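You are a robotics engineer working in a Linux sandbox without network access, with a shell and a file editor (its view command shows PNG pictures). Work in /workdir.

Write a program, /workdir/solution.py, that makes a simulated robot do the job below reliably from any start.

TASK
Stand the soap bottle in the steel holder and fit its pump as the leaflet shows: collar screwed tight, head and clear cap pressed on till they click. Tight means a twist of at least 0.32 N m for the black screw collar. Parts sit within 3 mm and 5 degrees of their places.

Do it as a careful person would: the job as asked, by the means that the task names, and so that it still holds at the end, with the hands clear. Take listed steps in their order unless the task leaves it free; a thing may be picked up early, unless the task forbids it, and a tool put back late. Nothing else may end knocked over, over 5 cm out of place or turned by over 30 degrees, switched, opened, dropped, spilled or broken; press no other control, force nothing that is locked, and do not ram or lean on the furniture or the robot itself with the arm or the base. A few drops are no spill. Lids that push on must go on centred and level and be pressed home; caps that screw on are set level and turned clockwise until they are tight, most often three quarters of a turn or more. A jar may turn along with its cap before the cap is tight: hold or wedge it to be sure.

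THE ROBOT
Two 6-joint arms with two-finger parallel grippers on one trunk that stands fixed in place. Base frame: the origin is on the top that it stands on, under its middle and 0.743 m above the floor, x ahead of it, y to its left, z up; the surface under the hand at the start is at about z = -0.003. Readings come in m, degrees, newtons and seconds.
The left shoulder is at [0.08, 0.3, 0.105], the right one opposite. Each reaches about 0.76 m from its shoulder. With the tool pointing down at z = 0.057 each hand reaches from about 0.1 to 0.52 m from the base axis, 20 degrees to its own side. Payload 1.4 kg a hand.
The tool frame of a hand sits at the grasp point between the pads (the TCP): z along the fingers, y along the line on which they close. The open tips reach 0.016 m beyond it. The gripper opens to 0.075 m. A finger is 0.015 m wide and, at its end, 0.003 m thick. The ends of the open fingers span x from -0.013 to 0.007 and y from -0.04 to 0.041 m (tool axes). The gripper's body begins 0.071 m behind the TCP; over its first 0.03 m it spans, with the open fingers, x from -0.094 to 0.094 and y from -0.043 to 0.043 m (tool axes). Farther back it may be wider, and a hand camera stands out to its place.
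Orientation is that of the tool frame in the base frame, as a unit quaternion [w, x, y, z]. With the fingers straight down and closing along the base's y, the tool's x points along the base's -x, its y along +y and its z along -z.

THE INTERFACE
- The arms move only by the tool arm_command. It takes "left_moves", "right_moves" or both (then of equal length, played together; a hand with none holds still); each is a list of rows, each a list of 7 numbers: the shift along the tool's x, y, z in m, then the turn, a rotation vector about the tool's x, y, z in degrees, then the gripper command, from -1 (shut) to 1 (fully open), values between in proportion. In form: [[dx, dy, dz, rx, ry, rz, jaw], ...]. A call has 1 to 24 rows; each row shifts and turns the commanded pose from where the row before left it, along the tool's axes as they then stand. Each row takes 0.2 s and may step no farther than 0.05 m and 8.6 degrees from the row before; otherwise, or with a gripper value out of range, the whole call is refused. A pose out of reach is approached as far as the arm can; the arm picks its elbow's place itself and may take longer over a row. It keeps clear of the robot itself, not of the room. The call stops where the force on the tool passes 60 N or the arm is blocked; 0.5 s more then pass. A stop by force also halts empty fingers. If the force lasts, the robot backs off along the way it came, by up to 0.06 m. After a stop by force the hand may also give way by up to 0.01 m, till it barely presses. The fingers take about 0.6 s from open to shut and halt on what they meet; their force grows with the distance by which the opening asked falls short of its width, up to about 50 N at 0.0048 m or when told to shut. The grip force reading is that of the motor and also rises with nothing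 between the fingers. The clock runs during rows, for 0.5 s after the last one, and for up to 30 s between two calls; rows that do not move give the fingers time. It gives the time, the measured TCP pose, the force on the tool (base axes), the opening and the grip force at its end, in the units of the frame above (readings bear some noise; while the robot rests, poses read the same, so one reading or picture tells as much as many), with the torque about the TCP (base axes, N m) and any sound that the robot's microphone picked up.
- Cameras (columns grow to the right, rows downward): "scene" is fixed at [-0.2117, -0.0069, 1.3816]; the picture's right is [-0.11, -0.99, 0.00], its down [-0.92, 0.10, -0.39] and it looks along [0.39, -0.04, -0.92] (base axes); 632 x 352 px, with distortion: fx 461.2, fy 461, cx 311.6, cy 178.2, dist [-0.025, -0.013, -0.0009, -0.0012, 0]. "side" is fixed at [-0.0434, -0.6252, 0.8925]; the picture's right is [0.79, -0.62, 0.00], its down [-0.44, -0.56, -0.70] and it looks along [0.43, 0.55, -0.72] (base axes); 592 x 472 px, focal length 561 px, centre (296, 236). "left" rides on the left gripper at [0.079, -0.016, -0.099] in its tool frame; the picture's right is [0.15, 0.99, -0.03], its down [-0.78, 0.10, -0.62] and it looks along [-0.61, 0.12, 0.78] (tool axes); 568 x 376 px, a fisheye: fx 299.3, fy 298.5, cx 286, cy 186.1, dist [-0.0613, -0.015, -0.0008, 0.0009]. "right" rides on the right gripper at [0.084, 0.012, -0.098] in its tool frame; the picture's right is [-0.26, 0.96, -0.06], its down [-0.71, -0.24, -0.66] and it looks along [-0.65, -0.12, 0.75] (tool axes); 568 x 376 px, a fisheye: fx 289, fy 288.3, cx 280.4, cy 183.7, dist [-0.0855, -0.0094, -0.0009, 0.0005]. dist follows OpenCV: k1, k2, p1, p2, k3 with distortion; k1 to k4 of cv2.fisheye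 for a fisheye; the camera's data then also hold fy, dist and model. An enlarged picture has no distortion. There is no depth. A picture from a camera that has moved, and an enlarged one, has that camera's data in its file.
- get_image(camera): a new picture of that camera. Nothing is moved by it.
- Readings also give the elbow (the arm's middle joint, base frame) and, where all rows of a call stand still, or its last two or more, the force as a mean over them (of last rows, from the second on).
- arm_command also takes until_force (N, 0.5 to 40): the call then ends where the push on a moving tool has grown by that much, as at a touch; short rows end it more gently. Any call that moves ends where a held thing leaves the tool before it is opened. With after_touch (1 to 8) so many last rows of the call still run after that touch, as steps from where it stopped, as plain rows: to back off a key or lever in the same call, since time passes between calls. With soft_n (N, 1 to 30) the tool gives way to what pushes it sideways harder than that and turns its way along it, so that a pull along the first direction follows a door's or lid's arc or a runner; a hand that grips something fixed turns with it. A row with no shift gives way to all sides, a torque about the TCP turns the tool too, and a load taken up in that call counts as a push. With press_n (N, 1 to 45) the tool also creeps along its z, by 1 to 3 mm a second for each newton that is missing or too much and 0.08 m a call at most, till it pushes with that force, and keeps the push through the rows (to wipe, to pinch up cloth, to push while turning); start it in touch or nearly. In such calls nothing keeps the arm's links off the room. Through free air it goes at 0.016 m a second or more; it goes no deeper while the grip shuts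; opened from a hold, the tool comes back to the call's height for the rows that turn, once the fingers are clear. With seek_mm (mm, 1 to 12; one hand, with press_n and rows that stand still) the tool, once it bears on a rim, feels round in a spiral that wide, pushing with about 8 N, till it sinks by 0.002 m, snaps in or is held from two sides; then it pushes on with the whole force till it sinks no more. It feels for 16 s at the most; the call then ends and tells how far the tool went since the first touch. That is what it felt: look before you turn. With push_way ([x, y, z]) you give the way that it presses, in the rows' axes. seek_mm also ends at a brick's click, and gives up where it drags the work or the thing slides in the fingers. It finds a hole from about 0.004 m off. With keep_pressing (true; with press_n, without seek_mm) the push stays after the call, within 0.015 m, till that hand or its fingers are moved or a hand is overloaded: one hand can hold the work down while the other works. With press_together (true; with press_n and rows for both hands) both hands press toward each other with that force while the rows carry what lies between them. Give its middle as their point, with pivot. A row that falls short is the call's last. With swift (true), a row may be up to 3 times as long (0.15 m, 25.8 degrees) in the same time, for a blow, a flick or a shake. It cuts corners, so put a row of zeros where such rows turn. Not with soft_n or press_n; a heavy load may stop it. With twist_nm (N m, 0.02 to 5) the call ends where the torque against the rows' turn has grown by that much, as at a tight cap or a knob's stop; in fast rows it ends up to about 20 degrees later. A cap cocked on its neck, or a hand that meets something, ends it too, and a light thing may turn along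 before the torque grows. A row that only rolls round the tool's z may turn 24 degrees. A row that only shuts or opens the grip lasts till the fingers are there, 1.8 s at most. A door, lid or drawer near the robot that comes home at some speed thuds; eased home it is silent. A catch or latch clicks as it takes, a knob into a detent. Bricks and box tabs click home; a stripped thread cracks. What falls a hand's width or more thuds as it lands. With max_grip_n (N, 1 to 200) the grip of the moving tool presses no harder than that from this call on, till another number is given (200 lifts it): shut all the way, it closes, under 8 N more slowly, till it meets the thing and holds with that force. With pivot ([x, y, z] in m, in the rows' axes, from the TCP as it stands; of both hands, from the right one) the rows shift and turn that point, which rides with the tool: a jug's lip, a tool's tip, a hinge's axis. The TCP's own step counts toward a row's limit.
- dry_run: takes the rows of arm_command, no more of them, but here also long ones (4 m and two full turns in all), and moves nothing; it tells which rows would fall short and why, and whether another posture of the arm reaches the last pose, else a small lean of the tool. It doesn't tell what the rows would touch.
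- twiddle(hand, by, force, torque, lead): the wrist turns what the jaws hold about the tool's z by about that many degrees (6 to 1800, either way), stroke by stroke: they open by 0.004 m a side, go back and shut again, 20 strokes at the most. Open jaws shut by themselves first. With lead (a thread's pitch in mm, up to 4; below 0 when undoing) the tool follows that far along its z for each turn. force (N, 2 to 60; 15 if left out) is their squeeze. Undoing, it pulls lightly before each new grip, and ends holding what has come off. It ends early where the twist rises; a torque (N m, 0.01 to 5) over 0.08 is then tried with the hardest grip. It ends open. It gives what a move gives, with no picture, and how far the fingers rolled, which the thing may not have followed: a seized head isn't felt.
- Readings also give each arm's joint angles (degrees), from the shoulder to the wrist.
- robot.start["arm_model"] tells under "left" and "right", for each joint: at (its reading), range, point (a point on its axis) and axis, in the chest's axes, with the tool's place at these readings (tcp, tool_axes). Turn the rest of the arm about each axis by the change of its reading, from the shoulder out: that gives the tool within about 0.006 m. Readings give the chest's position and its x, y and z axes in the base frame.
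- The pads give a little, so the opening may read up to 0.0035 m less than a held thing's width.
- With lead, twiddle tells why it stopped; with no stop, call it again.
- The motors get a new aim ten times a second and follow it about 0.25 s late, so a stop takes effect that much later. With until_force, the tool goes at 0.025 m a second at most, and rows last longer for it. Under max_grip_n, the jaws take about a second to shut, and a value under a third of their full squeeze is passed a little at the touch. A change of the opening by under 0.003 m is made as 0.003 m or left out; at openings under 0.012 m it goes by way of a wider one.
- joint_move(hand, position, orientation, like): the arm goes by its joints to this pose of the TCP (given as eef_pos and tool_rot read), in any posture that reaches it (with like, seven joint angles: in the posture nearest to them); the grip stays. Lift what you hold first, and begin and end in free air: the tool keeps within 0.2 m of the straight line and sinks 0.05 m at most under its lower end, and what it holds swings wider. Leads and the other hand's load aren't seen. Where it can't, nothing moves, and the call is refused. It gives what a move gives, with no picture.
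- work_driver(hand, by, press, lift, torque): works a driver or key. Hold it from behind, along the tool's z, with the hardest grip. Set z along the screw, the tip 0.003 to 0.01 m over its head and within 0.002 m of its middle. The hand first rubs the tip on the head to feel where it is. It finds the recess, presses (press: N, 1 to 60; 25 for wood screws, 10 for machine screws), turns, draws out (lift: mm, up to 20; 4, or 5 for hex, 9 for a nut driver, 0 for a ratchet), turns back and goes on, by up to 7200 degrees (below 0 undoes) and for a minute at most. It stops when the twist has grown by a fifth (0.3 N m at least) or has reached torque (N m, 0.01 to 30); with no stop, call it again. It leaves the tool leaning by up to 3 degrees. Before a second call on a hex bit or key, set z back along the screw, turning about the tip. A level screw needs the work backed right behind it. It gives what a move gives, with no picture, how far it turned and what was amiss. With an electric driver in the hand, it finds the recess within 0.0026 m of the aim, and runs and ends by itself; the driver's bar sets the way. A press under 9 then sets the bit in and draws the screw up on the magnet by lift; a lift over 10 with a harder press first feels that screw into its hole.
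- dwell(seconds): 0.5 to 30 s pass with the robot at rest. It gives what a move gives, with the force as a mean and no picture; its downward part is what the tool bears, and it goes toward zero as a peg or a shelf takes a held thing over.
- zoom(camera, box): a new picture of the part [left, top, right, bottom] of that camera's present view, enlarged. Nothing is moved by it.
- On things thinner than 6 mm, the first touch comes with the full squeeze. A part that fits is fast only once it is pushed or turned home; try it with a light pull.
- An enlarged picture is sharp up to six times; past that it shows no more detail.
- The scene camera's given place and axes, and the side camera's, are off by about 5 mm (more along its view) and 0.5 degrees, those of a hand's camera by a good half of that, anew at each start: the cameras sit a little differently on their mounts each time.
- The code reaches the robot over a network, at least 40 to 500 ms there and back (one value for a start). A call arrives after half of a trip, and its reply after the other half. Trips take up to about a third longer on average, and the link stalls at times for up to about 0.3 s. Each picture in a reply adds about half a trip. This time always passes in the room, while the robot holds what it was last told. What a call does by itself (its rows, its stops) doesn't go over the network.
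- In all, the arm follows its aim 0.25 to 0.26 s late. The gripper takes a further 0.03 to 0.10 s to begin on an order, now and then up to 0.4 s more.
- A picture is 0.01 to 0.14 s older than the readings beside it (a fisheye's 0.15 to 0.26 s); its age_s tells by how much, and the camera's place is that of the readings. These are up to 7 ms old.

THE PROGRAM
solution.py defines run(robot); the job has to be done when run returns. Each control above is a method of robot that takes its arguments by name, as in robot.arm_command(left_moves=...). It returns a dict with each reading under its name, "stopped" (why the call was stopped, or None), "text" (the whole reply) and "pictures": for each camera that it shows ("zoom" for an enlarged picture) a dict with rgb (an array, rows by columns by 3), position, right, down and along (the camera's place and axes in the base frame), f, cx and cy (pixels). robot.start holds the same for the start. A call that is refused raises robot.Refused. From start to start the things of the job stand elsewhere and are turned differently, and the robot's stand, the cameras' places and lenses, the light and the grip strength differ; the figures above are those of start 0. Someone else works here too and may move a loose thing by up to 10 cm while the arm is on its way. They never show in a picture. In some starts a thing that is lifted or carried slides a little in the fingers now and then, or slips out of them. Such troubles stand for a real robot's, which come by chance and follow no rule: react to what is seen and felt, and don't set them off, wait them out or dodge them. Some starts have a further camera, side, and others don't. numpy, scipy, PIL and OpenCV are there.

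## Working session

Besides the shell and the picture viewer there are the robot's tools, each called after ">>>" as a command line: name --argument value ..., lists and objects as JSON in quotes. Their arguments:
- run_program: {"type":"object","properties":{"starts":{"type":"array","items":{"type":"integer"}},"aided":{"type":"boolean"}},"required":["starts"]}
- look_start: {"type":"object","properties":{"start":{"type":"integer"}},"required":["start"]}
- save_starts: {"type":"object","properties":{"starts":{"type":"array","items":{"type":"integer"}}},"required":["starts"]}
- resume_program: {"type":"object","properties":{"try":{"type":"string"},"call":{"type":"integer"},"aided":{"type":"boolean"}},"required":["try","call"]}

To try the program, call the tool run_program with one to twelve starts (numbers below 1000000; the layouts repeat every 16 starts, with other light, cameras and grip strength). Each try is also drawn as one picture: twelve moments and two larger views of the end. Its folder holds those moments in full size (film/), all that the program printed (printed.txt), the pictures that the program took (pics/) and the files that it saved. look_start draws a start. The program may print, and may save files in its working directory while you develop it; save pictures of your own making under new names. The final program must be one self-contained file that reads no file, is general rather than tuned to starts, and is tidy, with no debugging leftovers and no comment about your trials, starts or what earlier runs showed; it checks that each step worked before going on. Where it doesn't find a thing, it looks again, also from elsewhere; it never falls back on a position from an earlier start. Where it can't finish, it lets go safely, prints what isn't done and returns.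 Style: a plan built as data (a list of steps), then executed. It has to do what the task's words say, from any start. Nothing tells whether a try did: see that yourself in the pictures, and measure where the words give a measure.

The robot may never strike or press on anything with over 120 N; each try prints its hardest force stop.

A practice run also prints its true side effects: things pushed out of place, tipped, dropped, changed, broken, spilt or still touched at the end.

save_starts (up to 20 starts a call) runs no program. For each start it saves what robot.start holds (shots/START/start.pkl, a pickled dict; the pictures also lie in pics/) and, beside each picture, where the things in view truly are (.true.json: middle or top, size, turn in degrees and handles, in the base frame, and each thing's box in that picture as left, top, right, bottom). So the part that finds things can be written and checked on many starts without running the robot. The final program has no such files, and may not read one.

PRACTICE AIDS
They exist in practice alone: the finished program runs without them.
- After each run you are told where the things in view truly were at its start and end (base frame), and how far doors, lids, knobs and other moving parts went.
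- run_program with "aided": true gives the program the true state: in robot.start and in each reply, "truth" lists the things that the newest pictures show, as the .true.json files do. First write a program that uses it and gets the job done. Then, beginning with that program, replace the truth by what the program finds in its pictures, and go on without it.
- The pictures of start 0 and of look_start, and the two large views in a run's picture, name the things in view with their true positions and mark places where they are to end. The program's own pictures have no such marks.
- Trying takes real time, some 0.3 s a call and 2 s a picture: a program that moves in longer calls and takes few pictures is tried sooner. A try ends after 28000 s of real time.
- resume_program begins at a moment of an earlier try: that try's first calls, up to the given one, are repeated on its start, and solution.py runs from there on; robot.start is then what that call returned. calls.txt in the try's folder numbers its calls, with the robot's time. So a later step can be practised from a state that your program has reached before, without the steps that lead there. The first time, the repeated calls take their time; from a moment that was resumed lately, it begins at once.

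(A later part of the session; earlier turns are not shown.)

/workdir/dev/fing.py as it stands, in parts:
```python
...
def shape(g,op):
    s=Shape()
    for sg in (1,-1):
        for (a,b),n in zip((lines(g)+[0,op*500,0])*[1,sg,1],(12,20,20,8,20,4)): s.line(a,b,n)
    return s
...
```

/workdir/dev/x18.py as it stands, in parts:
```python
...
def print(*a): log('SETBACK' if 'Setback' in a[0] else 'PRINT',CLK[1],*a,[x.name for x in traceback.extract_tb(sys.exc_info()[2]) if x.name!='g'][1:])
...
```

>>> run_program --starts '[150,151,154,155,157,158,160,161,185,200]'

```text
start 150: the program ran to its end; ended at 1113 s after 818 calls; force stops 0; side effects: none; picture: runs/069_start150/film.png
truly, at the start (base frame, m): steel holder middle [0.319, -0.071, 0.016], turned 158.0 degrees; hand soap bottle middle [0.318, 0.104, 0.062], turned -115.0 degrees; foaming pump middle [0.387, 0.162, 0.082], turned -25.0 degrees; black screw collar middle [0.223, -0.276, 0.021], turned 145.0 degrees; white pump head middle [0.265, -0.331, 0.018], turned -179.0 degrees; clear cap middle [0.303, -0.338, 0.026], turned 80.0 degrees; pump leaflet middle [0.546, -0.339, 0.14], turned -91.0 degrees; bottle board middle [0.337, 0.135, 0.055], turned -99.0 degrees; cap board middle [0.256, -0.321, 0.003], turned -79.0 degrees
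truly, at the end (base frame, m): steel holder middle [0.319, -0.071, 0.016], turned 158.0 degrees; hand soap bottle middle [0.318, -0.071, 0.065], turned -112.0 degrees; foaming pump middle [0.317, -0.071, 0.09], turned -68.0 degrees; black screw collar middle [0.318, -0.071, 0.12], turned -40.0 degrees; white pump head middle [0.318, -0.069, 0.16], turned 159.0 degrees; clear cap middle [0.318, -0.071, 0.151], turned -168.0 degrees; cap board middle [0.256, -0.321, 0.003], turned -79.0 degrees; bottle board middle [0.337, 0.135, 0.055], turned -99.0 degrees; pump leaflet middle [0.546, -0.339, 0.14], turned -91.0 degrees
The bottle stands in its holder with pump, collar, head and cap fitted.

start 151: the program ran to its end; ended at 1967 s after 1050 calls; force stops 0; side effects: none; picture: runs/069_start151/film.png
truly, at the start (base frame, m): steel holder middle [0.361, -0.139, 0.013], turned 38.0 degrees; hand soap bottle middle [0.356, 0.115, 0.056], turned 127.0 degrees; foaming pump middle [0.351, 0.181, 0.075], turned -14.0 degrees; black screw collar middle [0.34, -0.281, 0.018], turned 177.0 degrees; white pump head middle [0.428, -0.333, 0.008], turned -151.0 degrees; clear cap middle [0.249, -0.304, 0.024], turned -20.0 degrees; cap board middle [0.318, -0.336, 0.002], turned -84.0 degrees; bottle board middle [0.317, 0.141, 0.05], turned -77.0 degrees; pump leaflet middle [0.556, -0.378, 0.123], turned -86.0 degrees
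truly, at the end (base frame, m): steel holder middle [0.459, -0.075, 0.013], turned -17.0 degrees; hand soap bottle middle [0.459, -0.075, 0.059], turned -17.0 degrees; foaming pump middle [0.459, -0.075, 0.082], turned -96.0 degrees; black screw collar middle [0.459, -0.075, 0.11], turned -96.0 degrees; white pump head middle [0.457, -0.074, 0.148], turned -108.0 degrees; clear cap middle [0.459, -0.075, 0.14], turned -161.0 degrees; cap board middle [0.318, -0.336, 0.002], turned -84.0 degrees; bottle board middle [0.317, 0.141, 0.05], turned -77.0 degrees; pump leaflet middle [0.556, -0.378, 0.123], turned -86.0 degrees
Setback in the step 'stand the bottle in the holder': the holder isn't seen where it should be.
Setback in the step 'screw the collar tight': the pump isn't seen where it should be.
Setback in the step 'screw the collar tight': the left arm: out of reach.
The bottle stands in its holder with pump, collar, head and cap fitted.

start 154: the program ran to its end; ended at 1408 s after 773 calls; force stops 0; side effects: none; picture: runs/069_start154/film.png
truly, at the start (base frame, m): steel holder middle [0.256, -0.018, 0.006], turned 171.0 degrees; hand soap bottle middle [0.358, 0.14, 0.05], turned -110.0 degrees; foaming pump middle [0.348, 0.202, 0.07], turned -2.0 degrees; black screw collar middle [0.325, -0.275, 0.011], turned 64.0 degrees; white pump head middle [0.266, -0.172, 0.008], turned -69.0 degrees; clear cap middle [0.223, -0.261, 0.016], turned 108.0 degrees; pump leaflet middle [0.517, -0.305, 0.121], turned -88.0 degrees; bottle board middle [0.306, 0.167, 0.044], turned -88.0 degrees; cap board middle [0.264, -0.235, -0.006], turned -71.0 degrees
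truly, at the end (base frame, m): steel holder middle [0.256, -0.018, 0.006], turned 171.0 degrees; hand soap bottle middle [0.255, -0.019, 0.053], turned -99.0 degrees; foaming pump middle [0.255, -0.019, 0.078], turned -39.0 degrees; black screw collar middle [0.255, -0.019, 0.106], turned -113.0 degrees; white pump head middle [0.255, -0.021, 0.145], turned -8.0 degrees; clear cap middle [0.255, -0.019, 0.137], turned -114.0 degrees; cap board middle [0.264, -0.235, -0.006], turned -71.0 degrees; bottle board middle [0.306, 0.167, 0.044], turned -88.0 degrees; pump leaflet middle [0.517, -0.305, 0.121], turned -88.0 degrees
The bottle stands in its holder with pump, collar, head and cap fitted.

start 155: the program ran to its end; ended at 1222 s after 788 calls; force stops 0; side effects: none; picture: runs/069_start155/film.png
truly, at the start (base frame, m): steel holder middle [0.337, -0.092, 0.006], turned 167.0 degrees; hand soap bottle middle [0.338, 0.067, 0.053], turned -57.0 degrees; foaming pump middle [0.428, 0.145, 0.073], turned 174.0 degrees; black screw collar middle [0.245, -0.379, 0.004], turned -121.0 degrees; white pump head middle [0.414, -0.267, 0.009], turned -167.0 degrees; clear cap middle [0.366, -0.348, 0.017], turned 16.0 degrees; cap board middle [0.358, -0.354, -0.006], turned -77.0 degrees; bottle board middle [0.381, 0.113, 0.046], turned -94.0 degrees; pump leaflet middle [0.584, -0.407, 0.133], turned -87.0 degrees
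truly, at the end (base frame, m): steel holder middle [0.337, -0.091, 0.006], turned 167.0 degrees; hand soap bottle middle [0.337, -0.091, 0.056], turned -15.0 degrees; foaming pump middle [0.337, -0.092, 0.081], turned 147.0 degrees; black screw collar middle [0.337, -0.091, 0.11], turned -159.0 degrees; white pump head middle [0.335, -0.091, 0.151], turned -106.0 degrees; clear cap middle [0.337, -0.091, 0.142], turned -97.0 degrees; cap board middle [0.358, -0.354, -0.006], turned -77.0 degrees; pump leaflet middle [0.584, -0.407, 0.133], turned -87.0 degrees
Setback in the step 'set the head on the pump': the right hand can't reach that far.
The bottle stands in its holder with pump, collar, head and cap fitted.

start 157: the program ran to its end; ended at 1277 s after 697 calls; force stops 0; side effects: none; picture: runs/069_start157/film.png
truly, at the start (base frame, m): steel holder middle [0.266, 0.004, 0.01], turned -128.0 degrees; hand soap bottle middle [0.265, 0.292, 0.056], turned 135.0 degrees; foaming pump middle [0.323, 0.283, 0.076], turned 116.0 degrees; black screw collar middle [0.268, -0.084, 0.007], turned 178.0 degrees; white pump head middle [0.194, -0.214, 0.012], turned 90.0 degrees; clear cap middle [0.447, -0.204, 0.012], turned 178.0 degrees; bottle board middle [0.28, 0.246, 0.049], turned -88.0 degrees; pump leaflet middle [0.562, -0.222, 0.12], turned -84.0 degrees; cap board middle [0.28, -0.191, -0.002], turned -96.0 degrees
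truly, at the end (base frame, m): steel holder middle [0.266, 0.005, 0.01], turned -128.0 degrees; hand soap bottle middle [0.266, 0.005, 0.059], turned -38.0 degrees; foaming pump middle [0.266, 0.005, 0.084], turned 57.0 degrees; black screw collar middle [0.266, 0.005, 0.114], turned 98.0 degrees; white pump head middle [0.268, 0.007, 0.154], turned 141.0 degrees; clear cap middle [0.266, 0.005, 0.145], turned 43.0 degrees; bottle board middle [0.28, 0.246, 0.049], turned -87.0 degrees; cap board middle [0.28, -0.191, -0.002], turned -96.0 degrees
The bottle stands in its holder with pump, collar, head and cap fitted.

start 158: the program ran to its end; ended at 1251 s after 777 calls; force stops 0; side effects: none; picture: runs/069_start158/film.png
truly, at the start (base frame, m): steel holder middle [0.346, -0.034, 0.015], turned 23.0 degrees; hand soap bottle middle [0.021, 0.114, 0.054], turned 10.0 degrees; foaming pump middle [0.16, 0.192, 0.077], turned -112.0 degrees; black screw collar middle [0.404, -0.162, 0.02], turned -104.0 degrees; white pump head middle [0.432, -0.218, 0.018], turned 2.0 degrees; clear cap middle [0.447, -0.132, 0.026], turned 133.0 degrees; cap board middle [0.405, -0.202, 0.003], turned -47.0 degrees; bottle board middle [0.148, 0.14, 0.052], turned -51.0 degrees; pump leaflet middle [0.687, -0.121, 0.138], turned -52.0 degrees
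truly, at the end (base frame, m): steel holder middle [0.346, -0.034, 0.015], turned 24.0 degrees; hand soap bottle middle [0.346, -0.035, 0.061], turned 24.0 degrees; foaming pump middle [0.346, -0.036, 0.085], turned -140.0 degrees; black screw collar middle [0.346, -0.035, 0.113], turned -98.0 degrees; white pump head middle [0.348, -0.035, 0.15], turned 113.0 degrees; clear cap middle [0.346, -0.035, 0.142], turned -59.0 degrees; bottle board middle [0.148, 0.14, 0.052], turned -51.0 degrees; cap board middle [0.405, -0.202, 0.003], turned -47.0 degrees
The bottle stands in its holder with pump, collar, head and cap fitted.

start 160: the program ran to its end; ended at 1446 s after 805 calls; force stops 0; side effects: none; picture: runs/069_start160/film.png
truly, at the start (base frame, m): steel holder middle [0.275, -0.044, 0.013], turned 173.0 degrees; hand soap bottle middle [0.352, 0.167, 0.059], turned 123.0 degrees; foaming pump middle [0.367, 0.249, 0.079], turned -65.0 degrees; black screw collar middle [0.41, -0.272, 0.018], turned 59.0 degrees; white pump head middle [0.319, -0.281, 0.016], turned -8.0 degrees; clear cap middle [0.456, -0.184, 0.016], turned 22.0 degrees; bottle board middle [0.326, 0.21, 0.053], turned -85.0 degrees; cap board middle [0.349, -0.264, 0.001], turned -57.0 degrees; pump leaflet middle [0.588, -0.317, 0.132], turned -84.0 degrees
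truly, at the end (base frame, m): steel holder middle [0.275, -0.043, 0.013], turned 173.0 degrees; hand soap bottle middle [0.275, -0.044, 0.062], turned 83.0 degrees; foaming pump middle [0.274, -0.044, 0.087], turned -119.0 degrees; black screw collar middle [0.275, -0.044, 0.117], turned 95.0 degrees; white pump head middle [0.274, -0.046, 0.157], turned -9.0 degrees; clear cap middle [0.275, -0.044, 0.148], turned -7.0 degrees; bottle board middle [0.326, 0.21, 0.053], turned -85.0 degrees; cap board middle [0.349, -0.264, 0.001], turned -57.0 degrees
The bottle stands in its holder with pump, collar, head and cap fitted.

start 161: the program ran to its end; ended at 984 s after 693 calls; force stops 0; side effects: none; picture: runs/069_start161/film.png
truly, at the start (base frame, m): steel holder middle [0.336, -0.064, 0.015], turned -175.0 degrees; hand soap bottle middle [0.396, 0.092, 0.06], turned -167.0 degrees; foaming pump middle [0.414, 0.184, 0.08], turned 6.0 degrees; black screw collar middle [0.387, -0.196, 0.02], turned 173.0 degrees; white pump head middle [0.217, -0.164, 0.01], turned -117.0 degrees; clear cap middle [0.258, -0.29, 0.026], turned 170.0 degrees; cap board middle [0.339, -0.243, 0.003], turned -95.0 degrees; bottle board middle [0.37, 0.152, 0.054], turned -92.0 degrees; pump leaflet middle [0.55, -0.424, 0.126], turned -87.0 degrees
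truly, at the end (base frame, m): steel holder middle [0.337, -0.064, 0.015], turned -175.0 degrees; hand soap bottle middle [0.336, -0.065, 0.063], turned 96.0 degrees; foaming pump middle [0.336, -0.065, 0.087], turned -34.0 degrees; black screw collar middle [0.336, -0.065, 0.116], turned 87.0 degrees; white pump head middle [0.334, -0.065, 0.155], turned -85.0 degrees; clear cap middle [0.336, -0.065, 0.147], turned -141.0 degrees; cap board middle [0.339, -0.243, 0.003], turned -95.0 degrees; pump leaflet middle [0.55, -0.424, 0.126], turned -87.0 degrees; bottle board middle [0.37, 0.152, 0.054], turned -92.0 degrees
The bottle stands in its holder with pump, collar, head and cap fitted.

start 185: the program ran to its end; ended at 1240 s after 922 calls; force stops 0; side effects: none; picture: runs/069_start185/film.png
truly, at the start (base frame, m): steel holder middle [0.286, -0.126, 0.012], turned 142.0 degrees; hand soap bottle middle [0.22, 0.036, 0.057], turned -141.0 degrees; foaming pump middle [0.326, 0.066, 0.077], turned 89.0 degrees; black screw collar middle [0.175, -0.284, 0.017], turned -109.0 degrees; white pump head middle [0.239, -0.34, 0.015], turned -2.0 degrees; clear cap middle [0.312, -0.385, 0.015], turned 96.0 degrees; pump leaflet middle [0.48, -0.461, 0.134], turned -96.0 degrees; cap board middle [0.209, -0.351, 0.0], turned -90.0 degrees; bottle board middle [0.278, 0.04, 0.051], turned -100.0 degrees
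truly, at the end (base frame, m): steel holder middle [0.286, -0.126, 0.012], turned 142.0 degrees; hand soap bottle middle [0.285, -0.127, 0.06], turned -128.0 degrees; foaming pump middle [0.286, -0.126, 0.084], turned 59.0 degrees; black screw collar middle [0.285, -0.127, 0.113], turned 157.0 degrees; white pump head middle [0.284, -0.128, 0.152], turned -39.0 degrees; clear cap middle [0.285, -0.127, 0.144], turned -154.0 degrees; cap board middle [0.209, -0.351, 0.0], turned -90.0 degrees; pump leaflet middle [0.48, -0.461, 0.134], turned -96.0 degrees
Setback in the step 'measure the arms by their cameras': the board isn't where it seemed to be.
Setback in the step 'measure the arms by their cameras': the board isn't where it seemed to be.
The bottle stands in its holder with pump, collar, head and cap fitted.

start 200: the program ran to its end; ended at 1612 s after 933 calls; force stops 0; side effects: none; picture: runs/069_start200/film.png
truly, at the start (base frame, m): steel holder middle [0.264, -0.043, 0.007], turned 123.0 degrees; hand soap bottle middle [0.246, 0.171, 0.05], turned -15.0 degrees; foaming pump middle [0.301, 0.216, 0.07], turned 29.0 degrees; black screw collar middle [0.311, -0.26, 0.011], turned 169.0 degrees; white pump head middle [0.157, -0.246, 0.002], turned -84.0 degrees; clear cap middle [0.259, -0.226, 0.017], turned 63.0 degrees; pump leaflet middle [0.501, -0.293, 0.116], turned -87.0 degrees; bottle board middle [0.281, 0.166, 0.044], turned -60.0 degrees; cap board middle [0.261, -0.212, -0.005], turned -86.0 degrees
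truly, at the end (base frame, m): steel holder middle [0.265, -0.043, 0.007], turned 124.0 degrees; hand soap bottle middle [0.265, -0.043, 0.053], turned 32.0 degrees; foaming pump middle [0.265, -0.043, 0.077], turned -14.0 degrees; black screw collar middle [0.265, -0.043, 0.106], turned 164.0 degrees; white pump head middle [0.267, -0.041, 0.144], turned 121.0 degrees; clear cap middle [0.265, -0.043, 0.136], turned -123.0 degrees; cap board middle [0.261, -0.212, -0.005], turned -86.0 degrees; pump leaflet middle [0.501, -0.293, 0.116], turned -87.0 degrees; bottle board middle [0.282, 0.166, 0.044], turned -60.0 degrees
Setback in the step 'set the head on the pump': the right arm: out of reach.
The bottle stands in its holder with pump, collar, head and cap fitted.
```

```bash
cd /workdir; cat runs/069_start151/printed.txt; ls runs/069_start151 runs/069_start151/film; ls runs/069_start151/pics | wc -l; head -c 1500 runs/069_start151/calls.txt; cat dev/cs.py
```

```text
Setback in the step 'stand the bottle in the holder': the holder isn't seen where it should be.
Setback in the step 'screw the collar tight': the pump isn't seen where it should be.
Setback in the step 'screw the collar tight': the left arm: out of reach.
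The bottle stands in its holder with pump, collar, head and cap fitted.
runs/069_start151:
calls.txt
film
film.png
pics
printed.txt
solution.py

runs/069_start151/film:
00_0s.png
01_70s.png
02_135s.png
03_213s.png
04_334s.png
05_491s.png
06_677s.png
07_887s.png
08_1093s.png
09_1347s.png
10_1660s.png
11_1967s.png
534
1 2.0 s arm_command
2 5.3 s arm_command
3 7.3 s arm_command
4 10.5 s arm_command
5 13.8 s arm_command
6 17.1 s arm_command
7 17.6 s get_image
8 18.4 s zoom
9 19.2 s zoom
10 20.0 s zoom
11 20.8 s zoom
12 21.6 s zoom
13 22.4 s zoom
14 23.2 s zoom
15 24.0 s zoom
16 24.8 s zoom
17 25.6 s zoom
18 26.4 s zoom
19 27.2 s zoom
20 28.0 s zoom
21 28.8 s zoom
22 29.6 s zoom
23 30.3 s zoom
24 31.1 s zoom
25 31.9 s zoom
26 32.7 s zoom
27 64.2 s arm_command
28 70.0 s arm_command
29 71.6 s arm_command
30 72.8 s arm_command
31 73.3 s zoom
32 74.1 s zoom
33 76.5 s arm_command
34 82.0 s arm_command
35 83.6 s arm_command
36 84.1 s zoom
37 84.8 s zoom
38 86.6 s arm_command
39 89.7 s arm_command
40 90.9 s arm_command
41 91.4 s zoom
42 92.2 s zoom
43 94.2 s arm_command
44 100.1 s arm_command
45 101.5 s arm_command
46 102.8 s arm_command
47 103.3 s zoom
48 107.6 s arm_command
49 108.0 s zoom
50 112.0 s arm_command
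51 112.5 s zoom
52 115.7 s arm_command
53 116.2 s zoom
54 122.7 s arm_command
55 124.9 s arm_command
56 127.9 s arm_command
57 128.4 s zoom
58 129.2 s zoom
59 134.7 s arm_command
60 135.2 s zoom
61 136.0 s zoom
62 139.3 s arm_command
63 139.8 s zoom
64 140.6 s zoom
65 143.9 s arm_command
66 144.4 s zoom
67 147.3 s arm_command
68 149.7 s arm_command
69 151.7 s arm_command
70 152.2 s zoom
71 154.9 s arm_command
72 157.5 s arm_command
73 159.5 s arm_command
74 160.0 s zoom
75 163.3 s arm_command
76 163.8 s zoom
77 168.0 s arm_command
78 168.6 s get_image
79 169.4 s zoom
80 170.2 s zoom
81 171"""contact sheet of a run's hand-camera pictures: cs.py run t0 t1 [cols size]"""
import sys,re,glob,json,cv2,numpy as np
d='runs/'+sys.argv[1]+'/';t0,t1=map(float,sys.argv[2:4]);cols,S=(map(int,sys.argv[4:6]) if len(sys.argv)>4 else (8,200))
calls=[l.split()[:2] for l in open(d+'calls.txt') if re.search('zoom|get_image',l)]
files=sorted((f for f in glob.glob(d+'pics/*.json') if '/000_' not in f),key=lambda f:int(f.split('/')[-1].split('_')[0]))
ims=[]
for (n,t),f in zip(calls,files):
    p=json.load(open(f))
    if t0<=float(t)<=t1 and p['position'][2]<.65:
        im=cv2.resize(cv2.imread(f[:-4]+'png'),(S,S),interpolation=cv2.INTER_AREA)
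        cv2.putText(im,'%s %ds'%(n,float(t)),(2,12),0,.42,(0,255,255));cv2.putText(im,'%.2f %.2f %.2f'%tuple(p['position']),(2,S-4),0,.4,(0,0,255));ims.append(im)
ims+=[0*ims[0]]*(-len(ims)%cols)
cv2.imwrite('v/a.png',np.vstack([np.hstack(ims[i:i+cols]) for i in range(0,len(ims),cols)]));print(len(ims))
```

View /workdir/runs/069_start151/film.png

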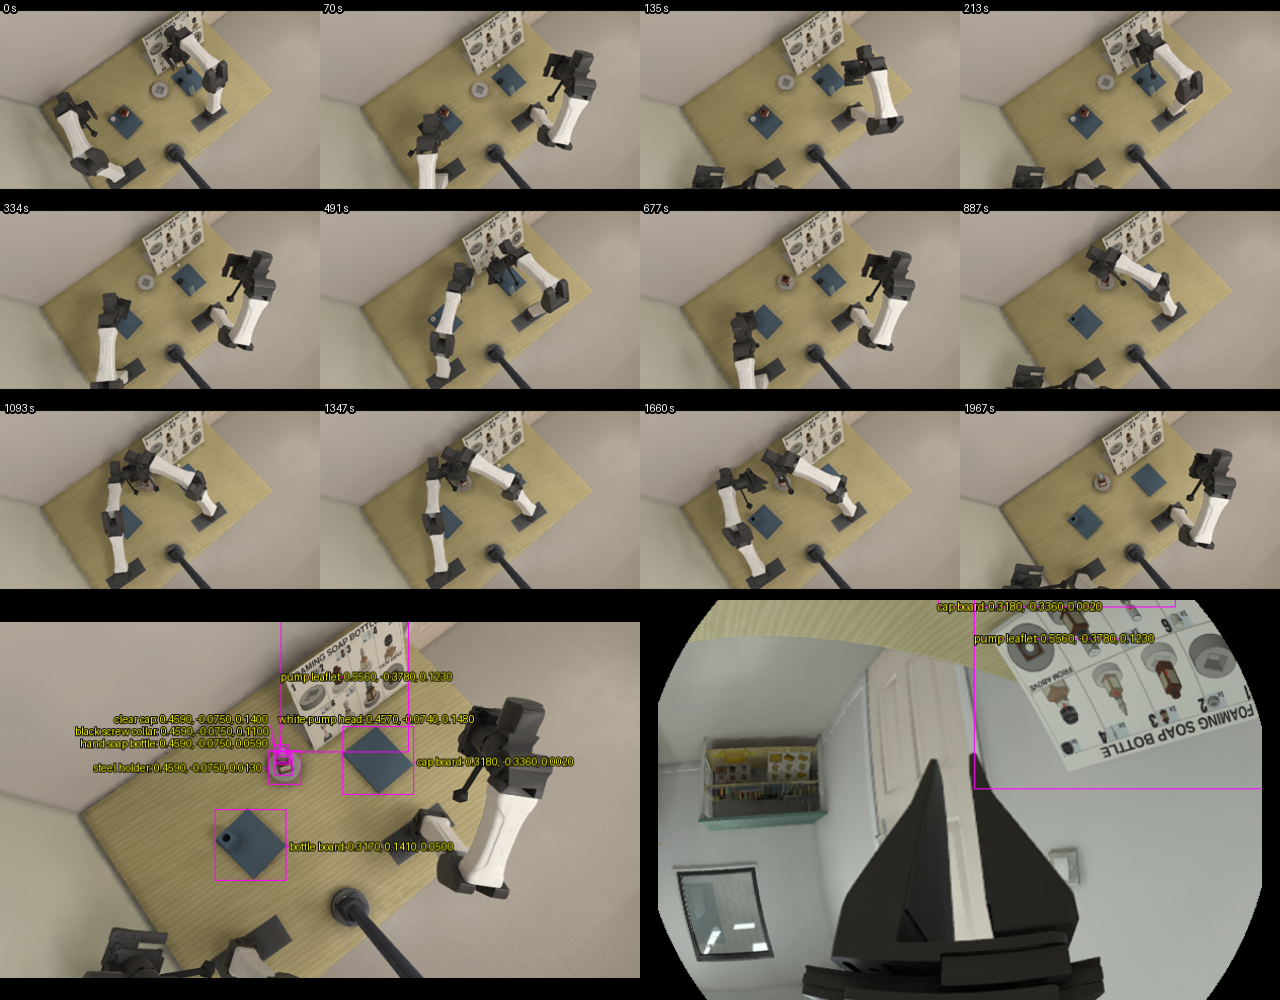

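```bash
cd /workdir && python3 - <<'E'
import cv2,glob,numpy as np
fs=sorted(glob.glob('runs/069_start151/film/*.png'))
ims=[]
for f in fs:
    im=cv2.imread(f)
    h,w=im.shape[:2]
    c=im[int(h*.28):int(h*.56),int(w*.39):int(w*.56)]
    c=cv2.resize(c,(320,296),interpolation=cv2.INTER_CUBIC)
    cv2.putText(c,f.split('/')[-1],(2,14),0,.5,(0,255,255))
    ims.append(c)
print(h,w)
cv2.imwrite('v/b151.png',np.vstack([np.hstack(ims[i:i+4]) for i in range(0,12,4)]))
E
python3 dev/cs.py 069_start151 900 1500 8 160
```

```text
400 640
24
```

View /workdir/v/b151.png

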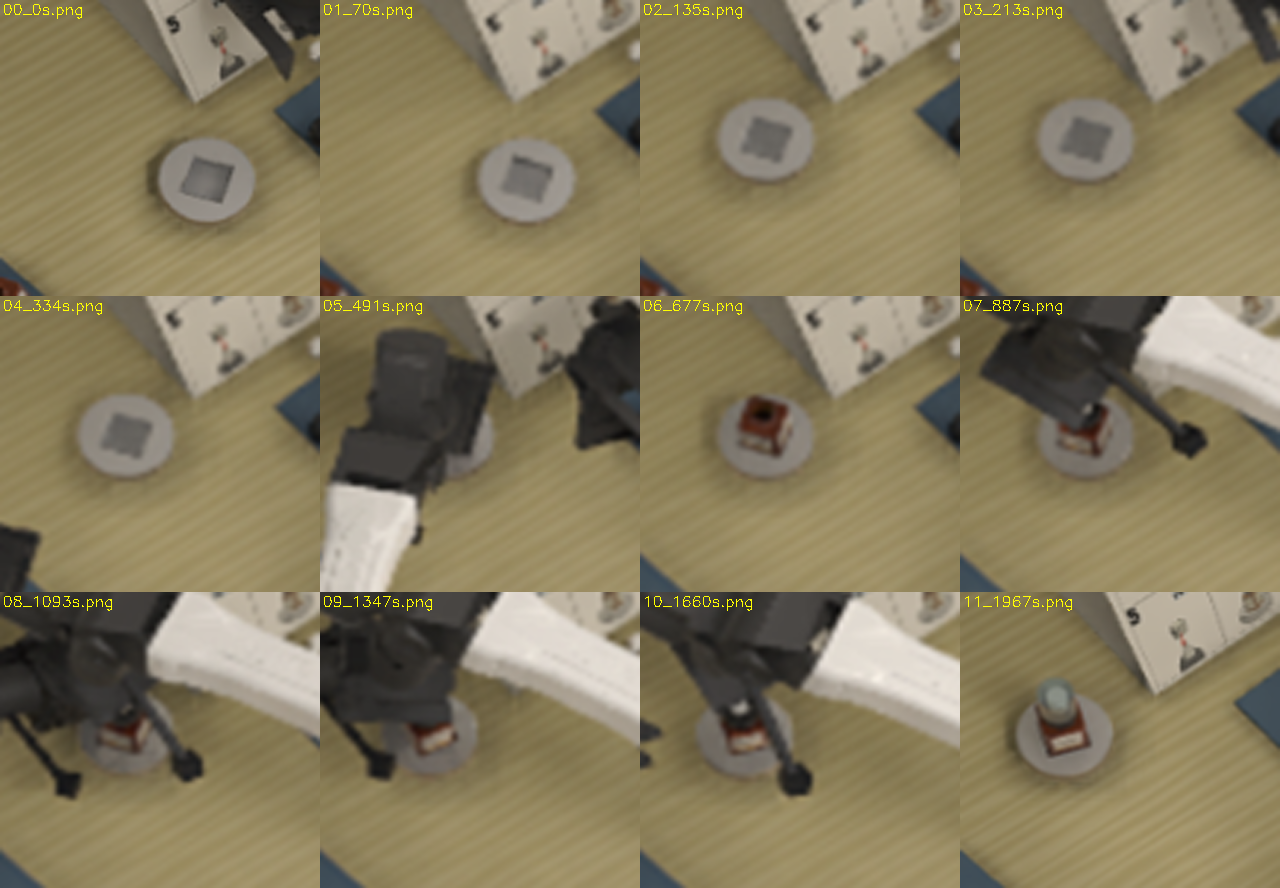

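View /workdir/v/a.png

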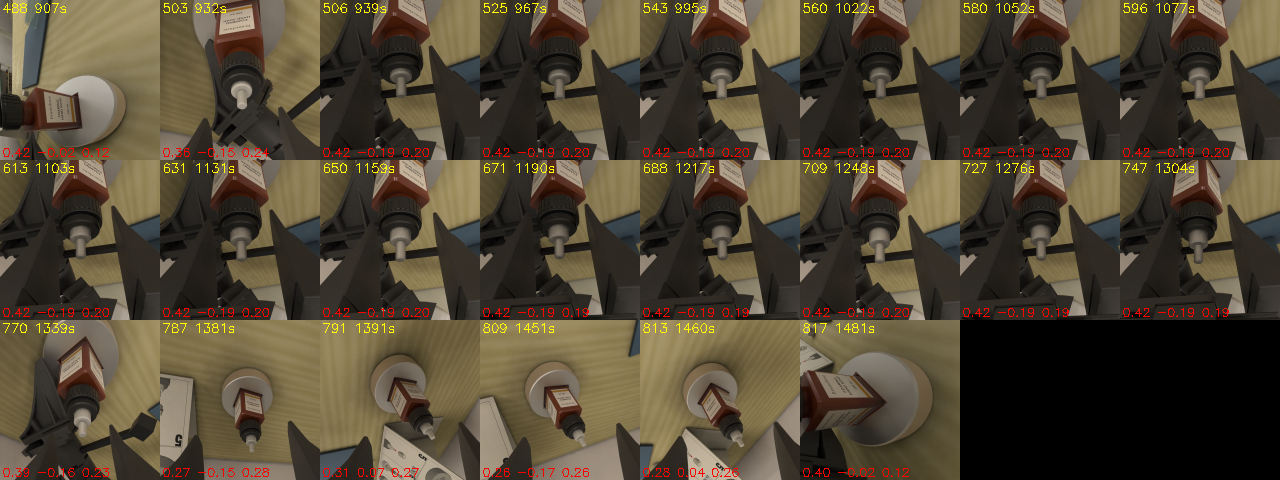

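```bash
cd /workdir; cat dev/dbg.py | head -120; cat dev/x18.py; sed -n 725,772p runs/069_start151/calls.txt | tr '\n' ';'; ls runs/068_start145; grep -n -i "stroke" runs/068_start145/printed.txt | tail -30 | cut -c1-220
```

```text
import pickle,time,traceback,sys
np.set_printoptions(precision=2,suppress=True,linewidth=190)
LOG=open('log.txt','w')
def log(*a,p=print): p(*a,file=LOG,flush=True)
NM={'bottle board':'rack','cap board':'board'}
TRUTH={}
def take(r):
    for t in r.get('truth') or []: TRUTH[NM.get(t['name'],t['name'].split()[-1])]=t
def truth(robot):
    if not TRUTH: return
    for c in ('side','scene'):
        if c in robot.start['pictures']: take(robot.get_image(camera=c))
def err(t,pose=None):
    if t.name not in TRUTH or (t.pose is None and pose is None): return '?'
    pose=t.pose if pose is None else pose;tr=TRUTH[t.name]
    m=apply(t.body(pose).frame,t.shape.middle);c=np.array(tr['centre'])
    if t.name=='leaflet': c=apply(at(c,turn_z(tr['yaw']*DEG)),-np.array(tr['size'])/2);m=place(pose)
    return '%s%s t%d/%d'%(t.name,((m-c)*1000).round(0).astype(int),angle_between(axis(pose),UP)/DEG,tr['tilt'])
def draw(view,bodies,cam=None):
    cam=view.pose if cam is None else cam
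    im=(255*np.clip(view.rgb/np.percentile(view.rgb,99.7),0,1)**0.8).astype(np.uint8)
    for b in bodies:
        P,D=visible_edges(b,place(cam),bodies,view.screens(cam))
        for u in lens_pixels(view.lens,apply(inv(cam)@b.frame,P)):
            if np.abs(u).max()<3000: cv2.circle(im,tuple(np.round(u*8).astype(int)),9,(255,0,0),-1,cv2.LINE_AA,3)
    return im
def keep(name,im): cv2.imwrite(name+'.jpg',im[...,::-1])
def plain(v): return dict(pic=v.lens,T=v.pose)
CLK=[0,0];SHOT=[0];LAST={}
def state(b):
    if not TRUTH: return
    truth(b.robot);h=np.array(TRUTH['holder']['centre'])
    log('TRUE',*['%s%s y%d t%d'%(n,((np.array(TRUTH[n]['centre'])-h*(n!='holder'))*1000).round().astype(int),TRUTH[n]['yaw'],TRUTH[n]['tilt']) for n in ('holder','bottle','pump','collar','head','cap') if n in TRUTH])
def shot(tag,views,bodies,cams):
    SHOT[0]+=1;ims=[cv2.resize(draw(v,bodies,c),(480,480)) for v,c in zip(views,cams)];keep('m%03d_%s'%(SHOT[0],tag),np.hstack(ims));return '#%d'%SHOT[0]
def dump(b):
    keep=lambda o:{k:v for k,v in vars(o).items() if isinstance(v,(np.ndarray,float,bool,int))}
    pickle.dump(dict(start=b.robot.start,bench=keep(b),cams=b.cameras,arms=[keep(a) for a in b.arms],things={n:keep(t) for n,t in b.things.items()},stack=[t.name for t in b.stack],calls=CLK[1]),open('state%d.pkl'%CLK[1],'wb'))
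def restore(robot,path):
    d=pickle.load(open('/workdir/runs/'+path+'.pkl','rb'));now=dict(robot.start);robot.start.update(d['start']);b=Bench(robot)
    vars(b).update(d['bench']);b.cameras=d['cams'];b.stack=[b.things[n] for n in d['stack']];CLK[1]=d['calls']
    for a,v in zip(b.arms,d['arms']): vars(a).update(v);q=a.q;a.note(now);log('restored',(a.q-q)/DEG)
    for n,v in d['things'].items(): vars(b.things[n]).update(v)
    instrument(b);take(now);return b
def instrument(b):
    G=globals();R=b.robot
    class P:
        def __getattr__(s,k):
            f=getattr(R,k)
            if k not in('arm_command','zoom','get_image','dwell','dry_run'): return f
            def g(**kw):
                r=f(**kw);CLK[1]+=1;CLK[0]=r.get('clock',CLK[0])
                if r.get('stopped') or r.get('heard'): log('   !!',CLK,r.get('stopped'),r.get('heard'))
                if k!='dry_run' and 'out of reach' in r['text']: log('   OOR',[l for l in r['text'].split('\n') if 'reach' in l],len(kw.get('left_moves') or kw['right_moves']),LAST.get('goal'))
                return r
            return g
    b.robot=P()
    for a in b.arms: a.robot=b.robot
    def wrapf(name,after=None,before=None,ns=G):
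        f=ns[name] if ns is G else getattr(ns,name)
        def g(*a,**k):
            if before: before(*a,**k)
            try: r=f(*a,**k)
            except Setback as e:
                if name=='measure': after(None,*a,**k)
                raise
            if after: after(r,*a,**k)
            return r
        g.__name__=name
        if ns is G: G[name]=g
        else: setattr(ns,name,g)
    def mf(part,h): m=misfit(b,part,h);return 'side %.1f z %.1f tilt %.1f spin %.1f'%(m[0]*1e3,m[1]*1e3/b.scale+h,m[2]/DEG,m[3]/DEG)
    wrapf('lay',lambda r,views,cams,part,pose,spread,others=(),play=1:(LAST.get('views') is not views or r[0].support>LAST['r'][0].support) and LAST.update(r=r,views=views,things=[part,*others]))
    def am(r,bench,arms,part,tilt,stack=()):
        m,P=LAST['r'];n=len(arms);a=arms[0]
        log('  meas',CLK[1],part.name,shot(part.name,LAST['views'],[t.body(p) for t,p in zip(LAST['things'],P[n:])],P),'sc',m.scores[:,0],m.scores[:,-1] if stack else '',mf(part,0)+(' P%.2f'%(misfit(b,b.things['pump'],0)[1]*1e3/b.scale) if len(stack)>2 else '') if stack else 'at %s t%.0f'%((part.middle()*1000).round(1),part.tilt/DEG),'hold %s'%(apply(inv(a.tool),part.on_axis(part.grip.heights[0]))*1000).round(1))
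    wrapf('measure',am)
    def ar(r,views,part,point): log('  recog',CLK[1],part.name,shot('r'+part.name,views,[part.body(r[1])],[v.pose for v in views]),r[0].scores.ravel(),'sup %.1f'%r[0].support,r[2],(part.middle(r[1])*1000).round(),'t%d h%d'%(angle_between(axis(r[1]),UP)/DEG,heading(axis(r[1]))/DEG))
    def dr(views,part,point):
        if part.name in('head','cap','collar'):
            truth(b.robot);pickle.dump(dict(name=part.name,point=point,scale=b.scale,truth=TRUTH.get(part.name),ground=b.ground(point),views=[dict(pic=v.lens,T=v.pose,fingers=[r[0].frame for r in v.riders]) for v in views]),open('rec%d_%s.pkl'%(CLK[1],part.name),'wb'))
    wrapf('recognise',ar,dr)
    wrapf('plan_grasp',lambda r,bench,part:log(' plan',part.name,r[0].name,'direct' if r[2] is None else 'LAYOVER %d'%(r[2]/DEG),'q',(r[0].joints(r[1])/DEG).round(),'lean %d'%(angle_between(axis(r[1]),-UP)/DEG)))
    wrapf('watch',lambda r,*a:log(' watch',*[(x.name,(x.q/DEG).round()) for x in r]))
    wrapf('plan_screwing',lambda r,*a:log(' screw',r[0].name,'arc',len(r[1])*6-6,'helper',(b.other(r[0]).joints(r[2])/DEG).round()))
    wrapf('push',lambda r,a,p,f:log('  push',CLK[1],f,'click' if r else '','F',a.force),ns=Arm)
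    wrapf('grip',lambda r,a,w,f=200:w<a.opening-.002 and log('  gripped %.1f'%(a.opening*1000)),ns=Arm)
    wrapf('travel',None,lambda b,a,q:LAST.update(goal=((a.q/DEG).round(),(q/DEG).round())),ns=Bench)
    TQ=[]
    wrapf('note',lambda r,a,rep:TQ.append(a.torque[2]),ns=Arm)
    wrapf('stroke',lambda r,a,*k:log('  stroke',CLK[1],r,' '.join('%d'%(100*t) for t in TQ),'F',a.force),lambda *a:TQ.clear())
    for n in ('set_on','screw_tight','press_on'): wrapf(n,None,lambda bench,part,n=n:log('==',n,part.name,CLK,'cpu %d rss %d'%(time.process_time(),__import__('resource').getrusage(0).ru_maxrss/1024)) or dump(b))
    wrapf('fit',lambda r,views,*a:len(views)>6 and log('calib',len(views),np.sort(r.scores[:-1].T)[:,-2],r.scores[-1],'least',r.scores.max(1).min()))
    wrapf('survey',lambda r,b:truth(b.robot) or log('survey',CLK,*[err(t) for t in b.things.values()]))
    wrapf('inspect',lambda r,b,t:r or log(' not there',t.name,CLK[1]))
    wrapf('plan_view',lambda r,rob,name,cam:log(' planview',name,CLK[1]) or keep('plan%d'%CLK[1],r.rgb))
    wrapf('stand_down',lambda r,b:log(' stood down',CLK[1]) or state(b))
    PLAN[:]=[s._replace(action=G[s.action.__name__]) for s in PLAN]
_carry=carry_out
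def print(*a): log('SETBACK' if 'Setback' in a[0] else 'PRINT',CLK[1],*a,[x.name for x in traceback.extract_tb(sys.exc_info()[2]) if x.name!='g'][1:])
def carry_out(b,step):
    if not hasattr(b,'inst'): b.inst=1;instrument(b);take(b.robot.start)
    try: r=_carry(b,step)
    except Exception: log('Error',traceback.format_exc()[-1500:]);r=False
    if step.action.__name__ in('set_on','screw_tight','press_on'): state(b)
    return r
725 1271.9 s arm_command;726 1275.7 s arm_command;727 1276.2 s zoom;728 1278.1 s arm_command;729 1279.3 s arm_command;730 1280.7 s arm_command;731 1282.1 s arm_command;732 1283.5 s arm_command;733 1285.0 s arm_command;734 1286.4 s arm_command;735 1287.8 s arm_command;736 1289.2 s arm_command;737 1290.6 s arm_command;738 1292.0 s arm_command;739 1293.5 s arm_command;740 1294.9 s arm_command;741 1296.3 s arm_command;742 1297.7 s arm_command;743 1299.1 s arm_command;744 1300.3 s arm_command;745 1302.1 s arm_command;746 1304.2 s arm_command;747 1304.7 s zoom;748 1306.7 s arm_command;749 1307.9 s arm_command;750 1309.1 s arm_command;751 1310.3 s arm_command;752 1311.5 s arm_command;753 1312.9 s arm_command;754 1314.3 s arm_command;755 1315.7 s arm_command;756 1317.1 s arm_command;757 1318.6 s arm_command;758 1320.0 s arm_command;759 1321.4 s arm_command;760 1322.8 s arm_command;761 1324.2 s arm_command;762 1325.7 s arm_command;763 1327.1 s arm_command;764 1328.3 s arm_command;765 1330.1 s arm_command;766 1332.7 s arm_command;767 1335.8 s arm_command;768 1337.1 s arm_command;769 1338.9 s arm_command;770 1339.4 s zoom;771 1341.2 s arm_command;772 1342.5 s arm_command;calls.txt
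film
film.png
log.txt
m001_rcap.jpg
m002_rcap.jpg
m003_rcap.jpg
m004_rhead.jpg
m005_rcollar.jpg
m006_rbottle.jpg
m007_bottle.jpg
m008_bottle.jpg
m009_bottle.jpg
m010_bottle.jpg
m011_bottle.jpg
m012_bottle.jpg
m013_bottle.jpg
m014_bottle.jpg
m015_bottle.jpg
m016_rpump.jpg
m017_pump.jpg
m018_pump.jpg
m019_pump.jpg
m020_pump.jpg
m021_pump.jpg
m022_pump.jpg
m023_pump.jpg
m024_pump.jpg
m025_pump.jpg
m026_rcollar.jpg
m027_collar.jpg
m028_collar.jpg
m029_collar.jpg
m030_collar.jpg
m031_collar.jpg
m032_collar.jpg
m033_collar.jpg
m034_collar.jpg
m035_collar.jpg
m036_collar.jpg
m037_collar.jpg
m038_collar.jpg
m039_collar.jpg
m040_collar.jpg
m041_collar.jpg
m042_collar.jpg
m043_collar.jpg
m044_collar.jpg
m045_collar.jpg
m046_collar.jpg
m047_collar.jpg
m048_rholder.jpg
m049_rhead.jpg
m050_head.jpg
m051_head.jpg
m052_head.jpg
m053_head.jpg
m054_head.jpg
m055_head.jpg
m056_head.jpg
m057_head.jpg
m058_head.jpg
m059_rcap.jpg
m060_rcap.jpg
m061_rcap.jpg
m062_cap.jpg
m063_cap.jpg
m064_cap.jpg
m065_cap.jpg
m066_cap.jpg
m067_cap.jpg
m068_cap.jpg
m069_cap.jpg
m070_cap.jpg
m071_cap.jpg
m072_cap.jpg
m073_cap.jpg
m074_cap.jpg
m075_cap.jpg
pics
plan19.jpg
plan72.jpg
printed.txt
rec103_collar.pkl
rec226_collar.pkl
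rec505_head.pkl
rec565_cap.pkl
rec570_cap.pkl
rec574_cap.pkl
rec78_cap.pkl
rec83_cap.pkl
rec87_cap.pkl
rec95_head.pkl
solution.py
state103.pkl
state161.pkl
state220.pkl
state281.pkl
state497.pkl
state558.pkl
state640.pkl
```

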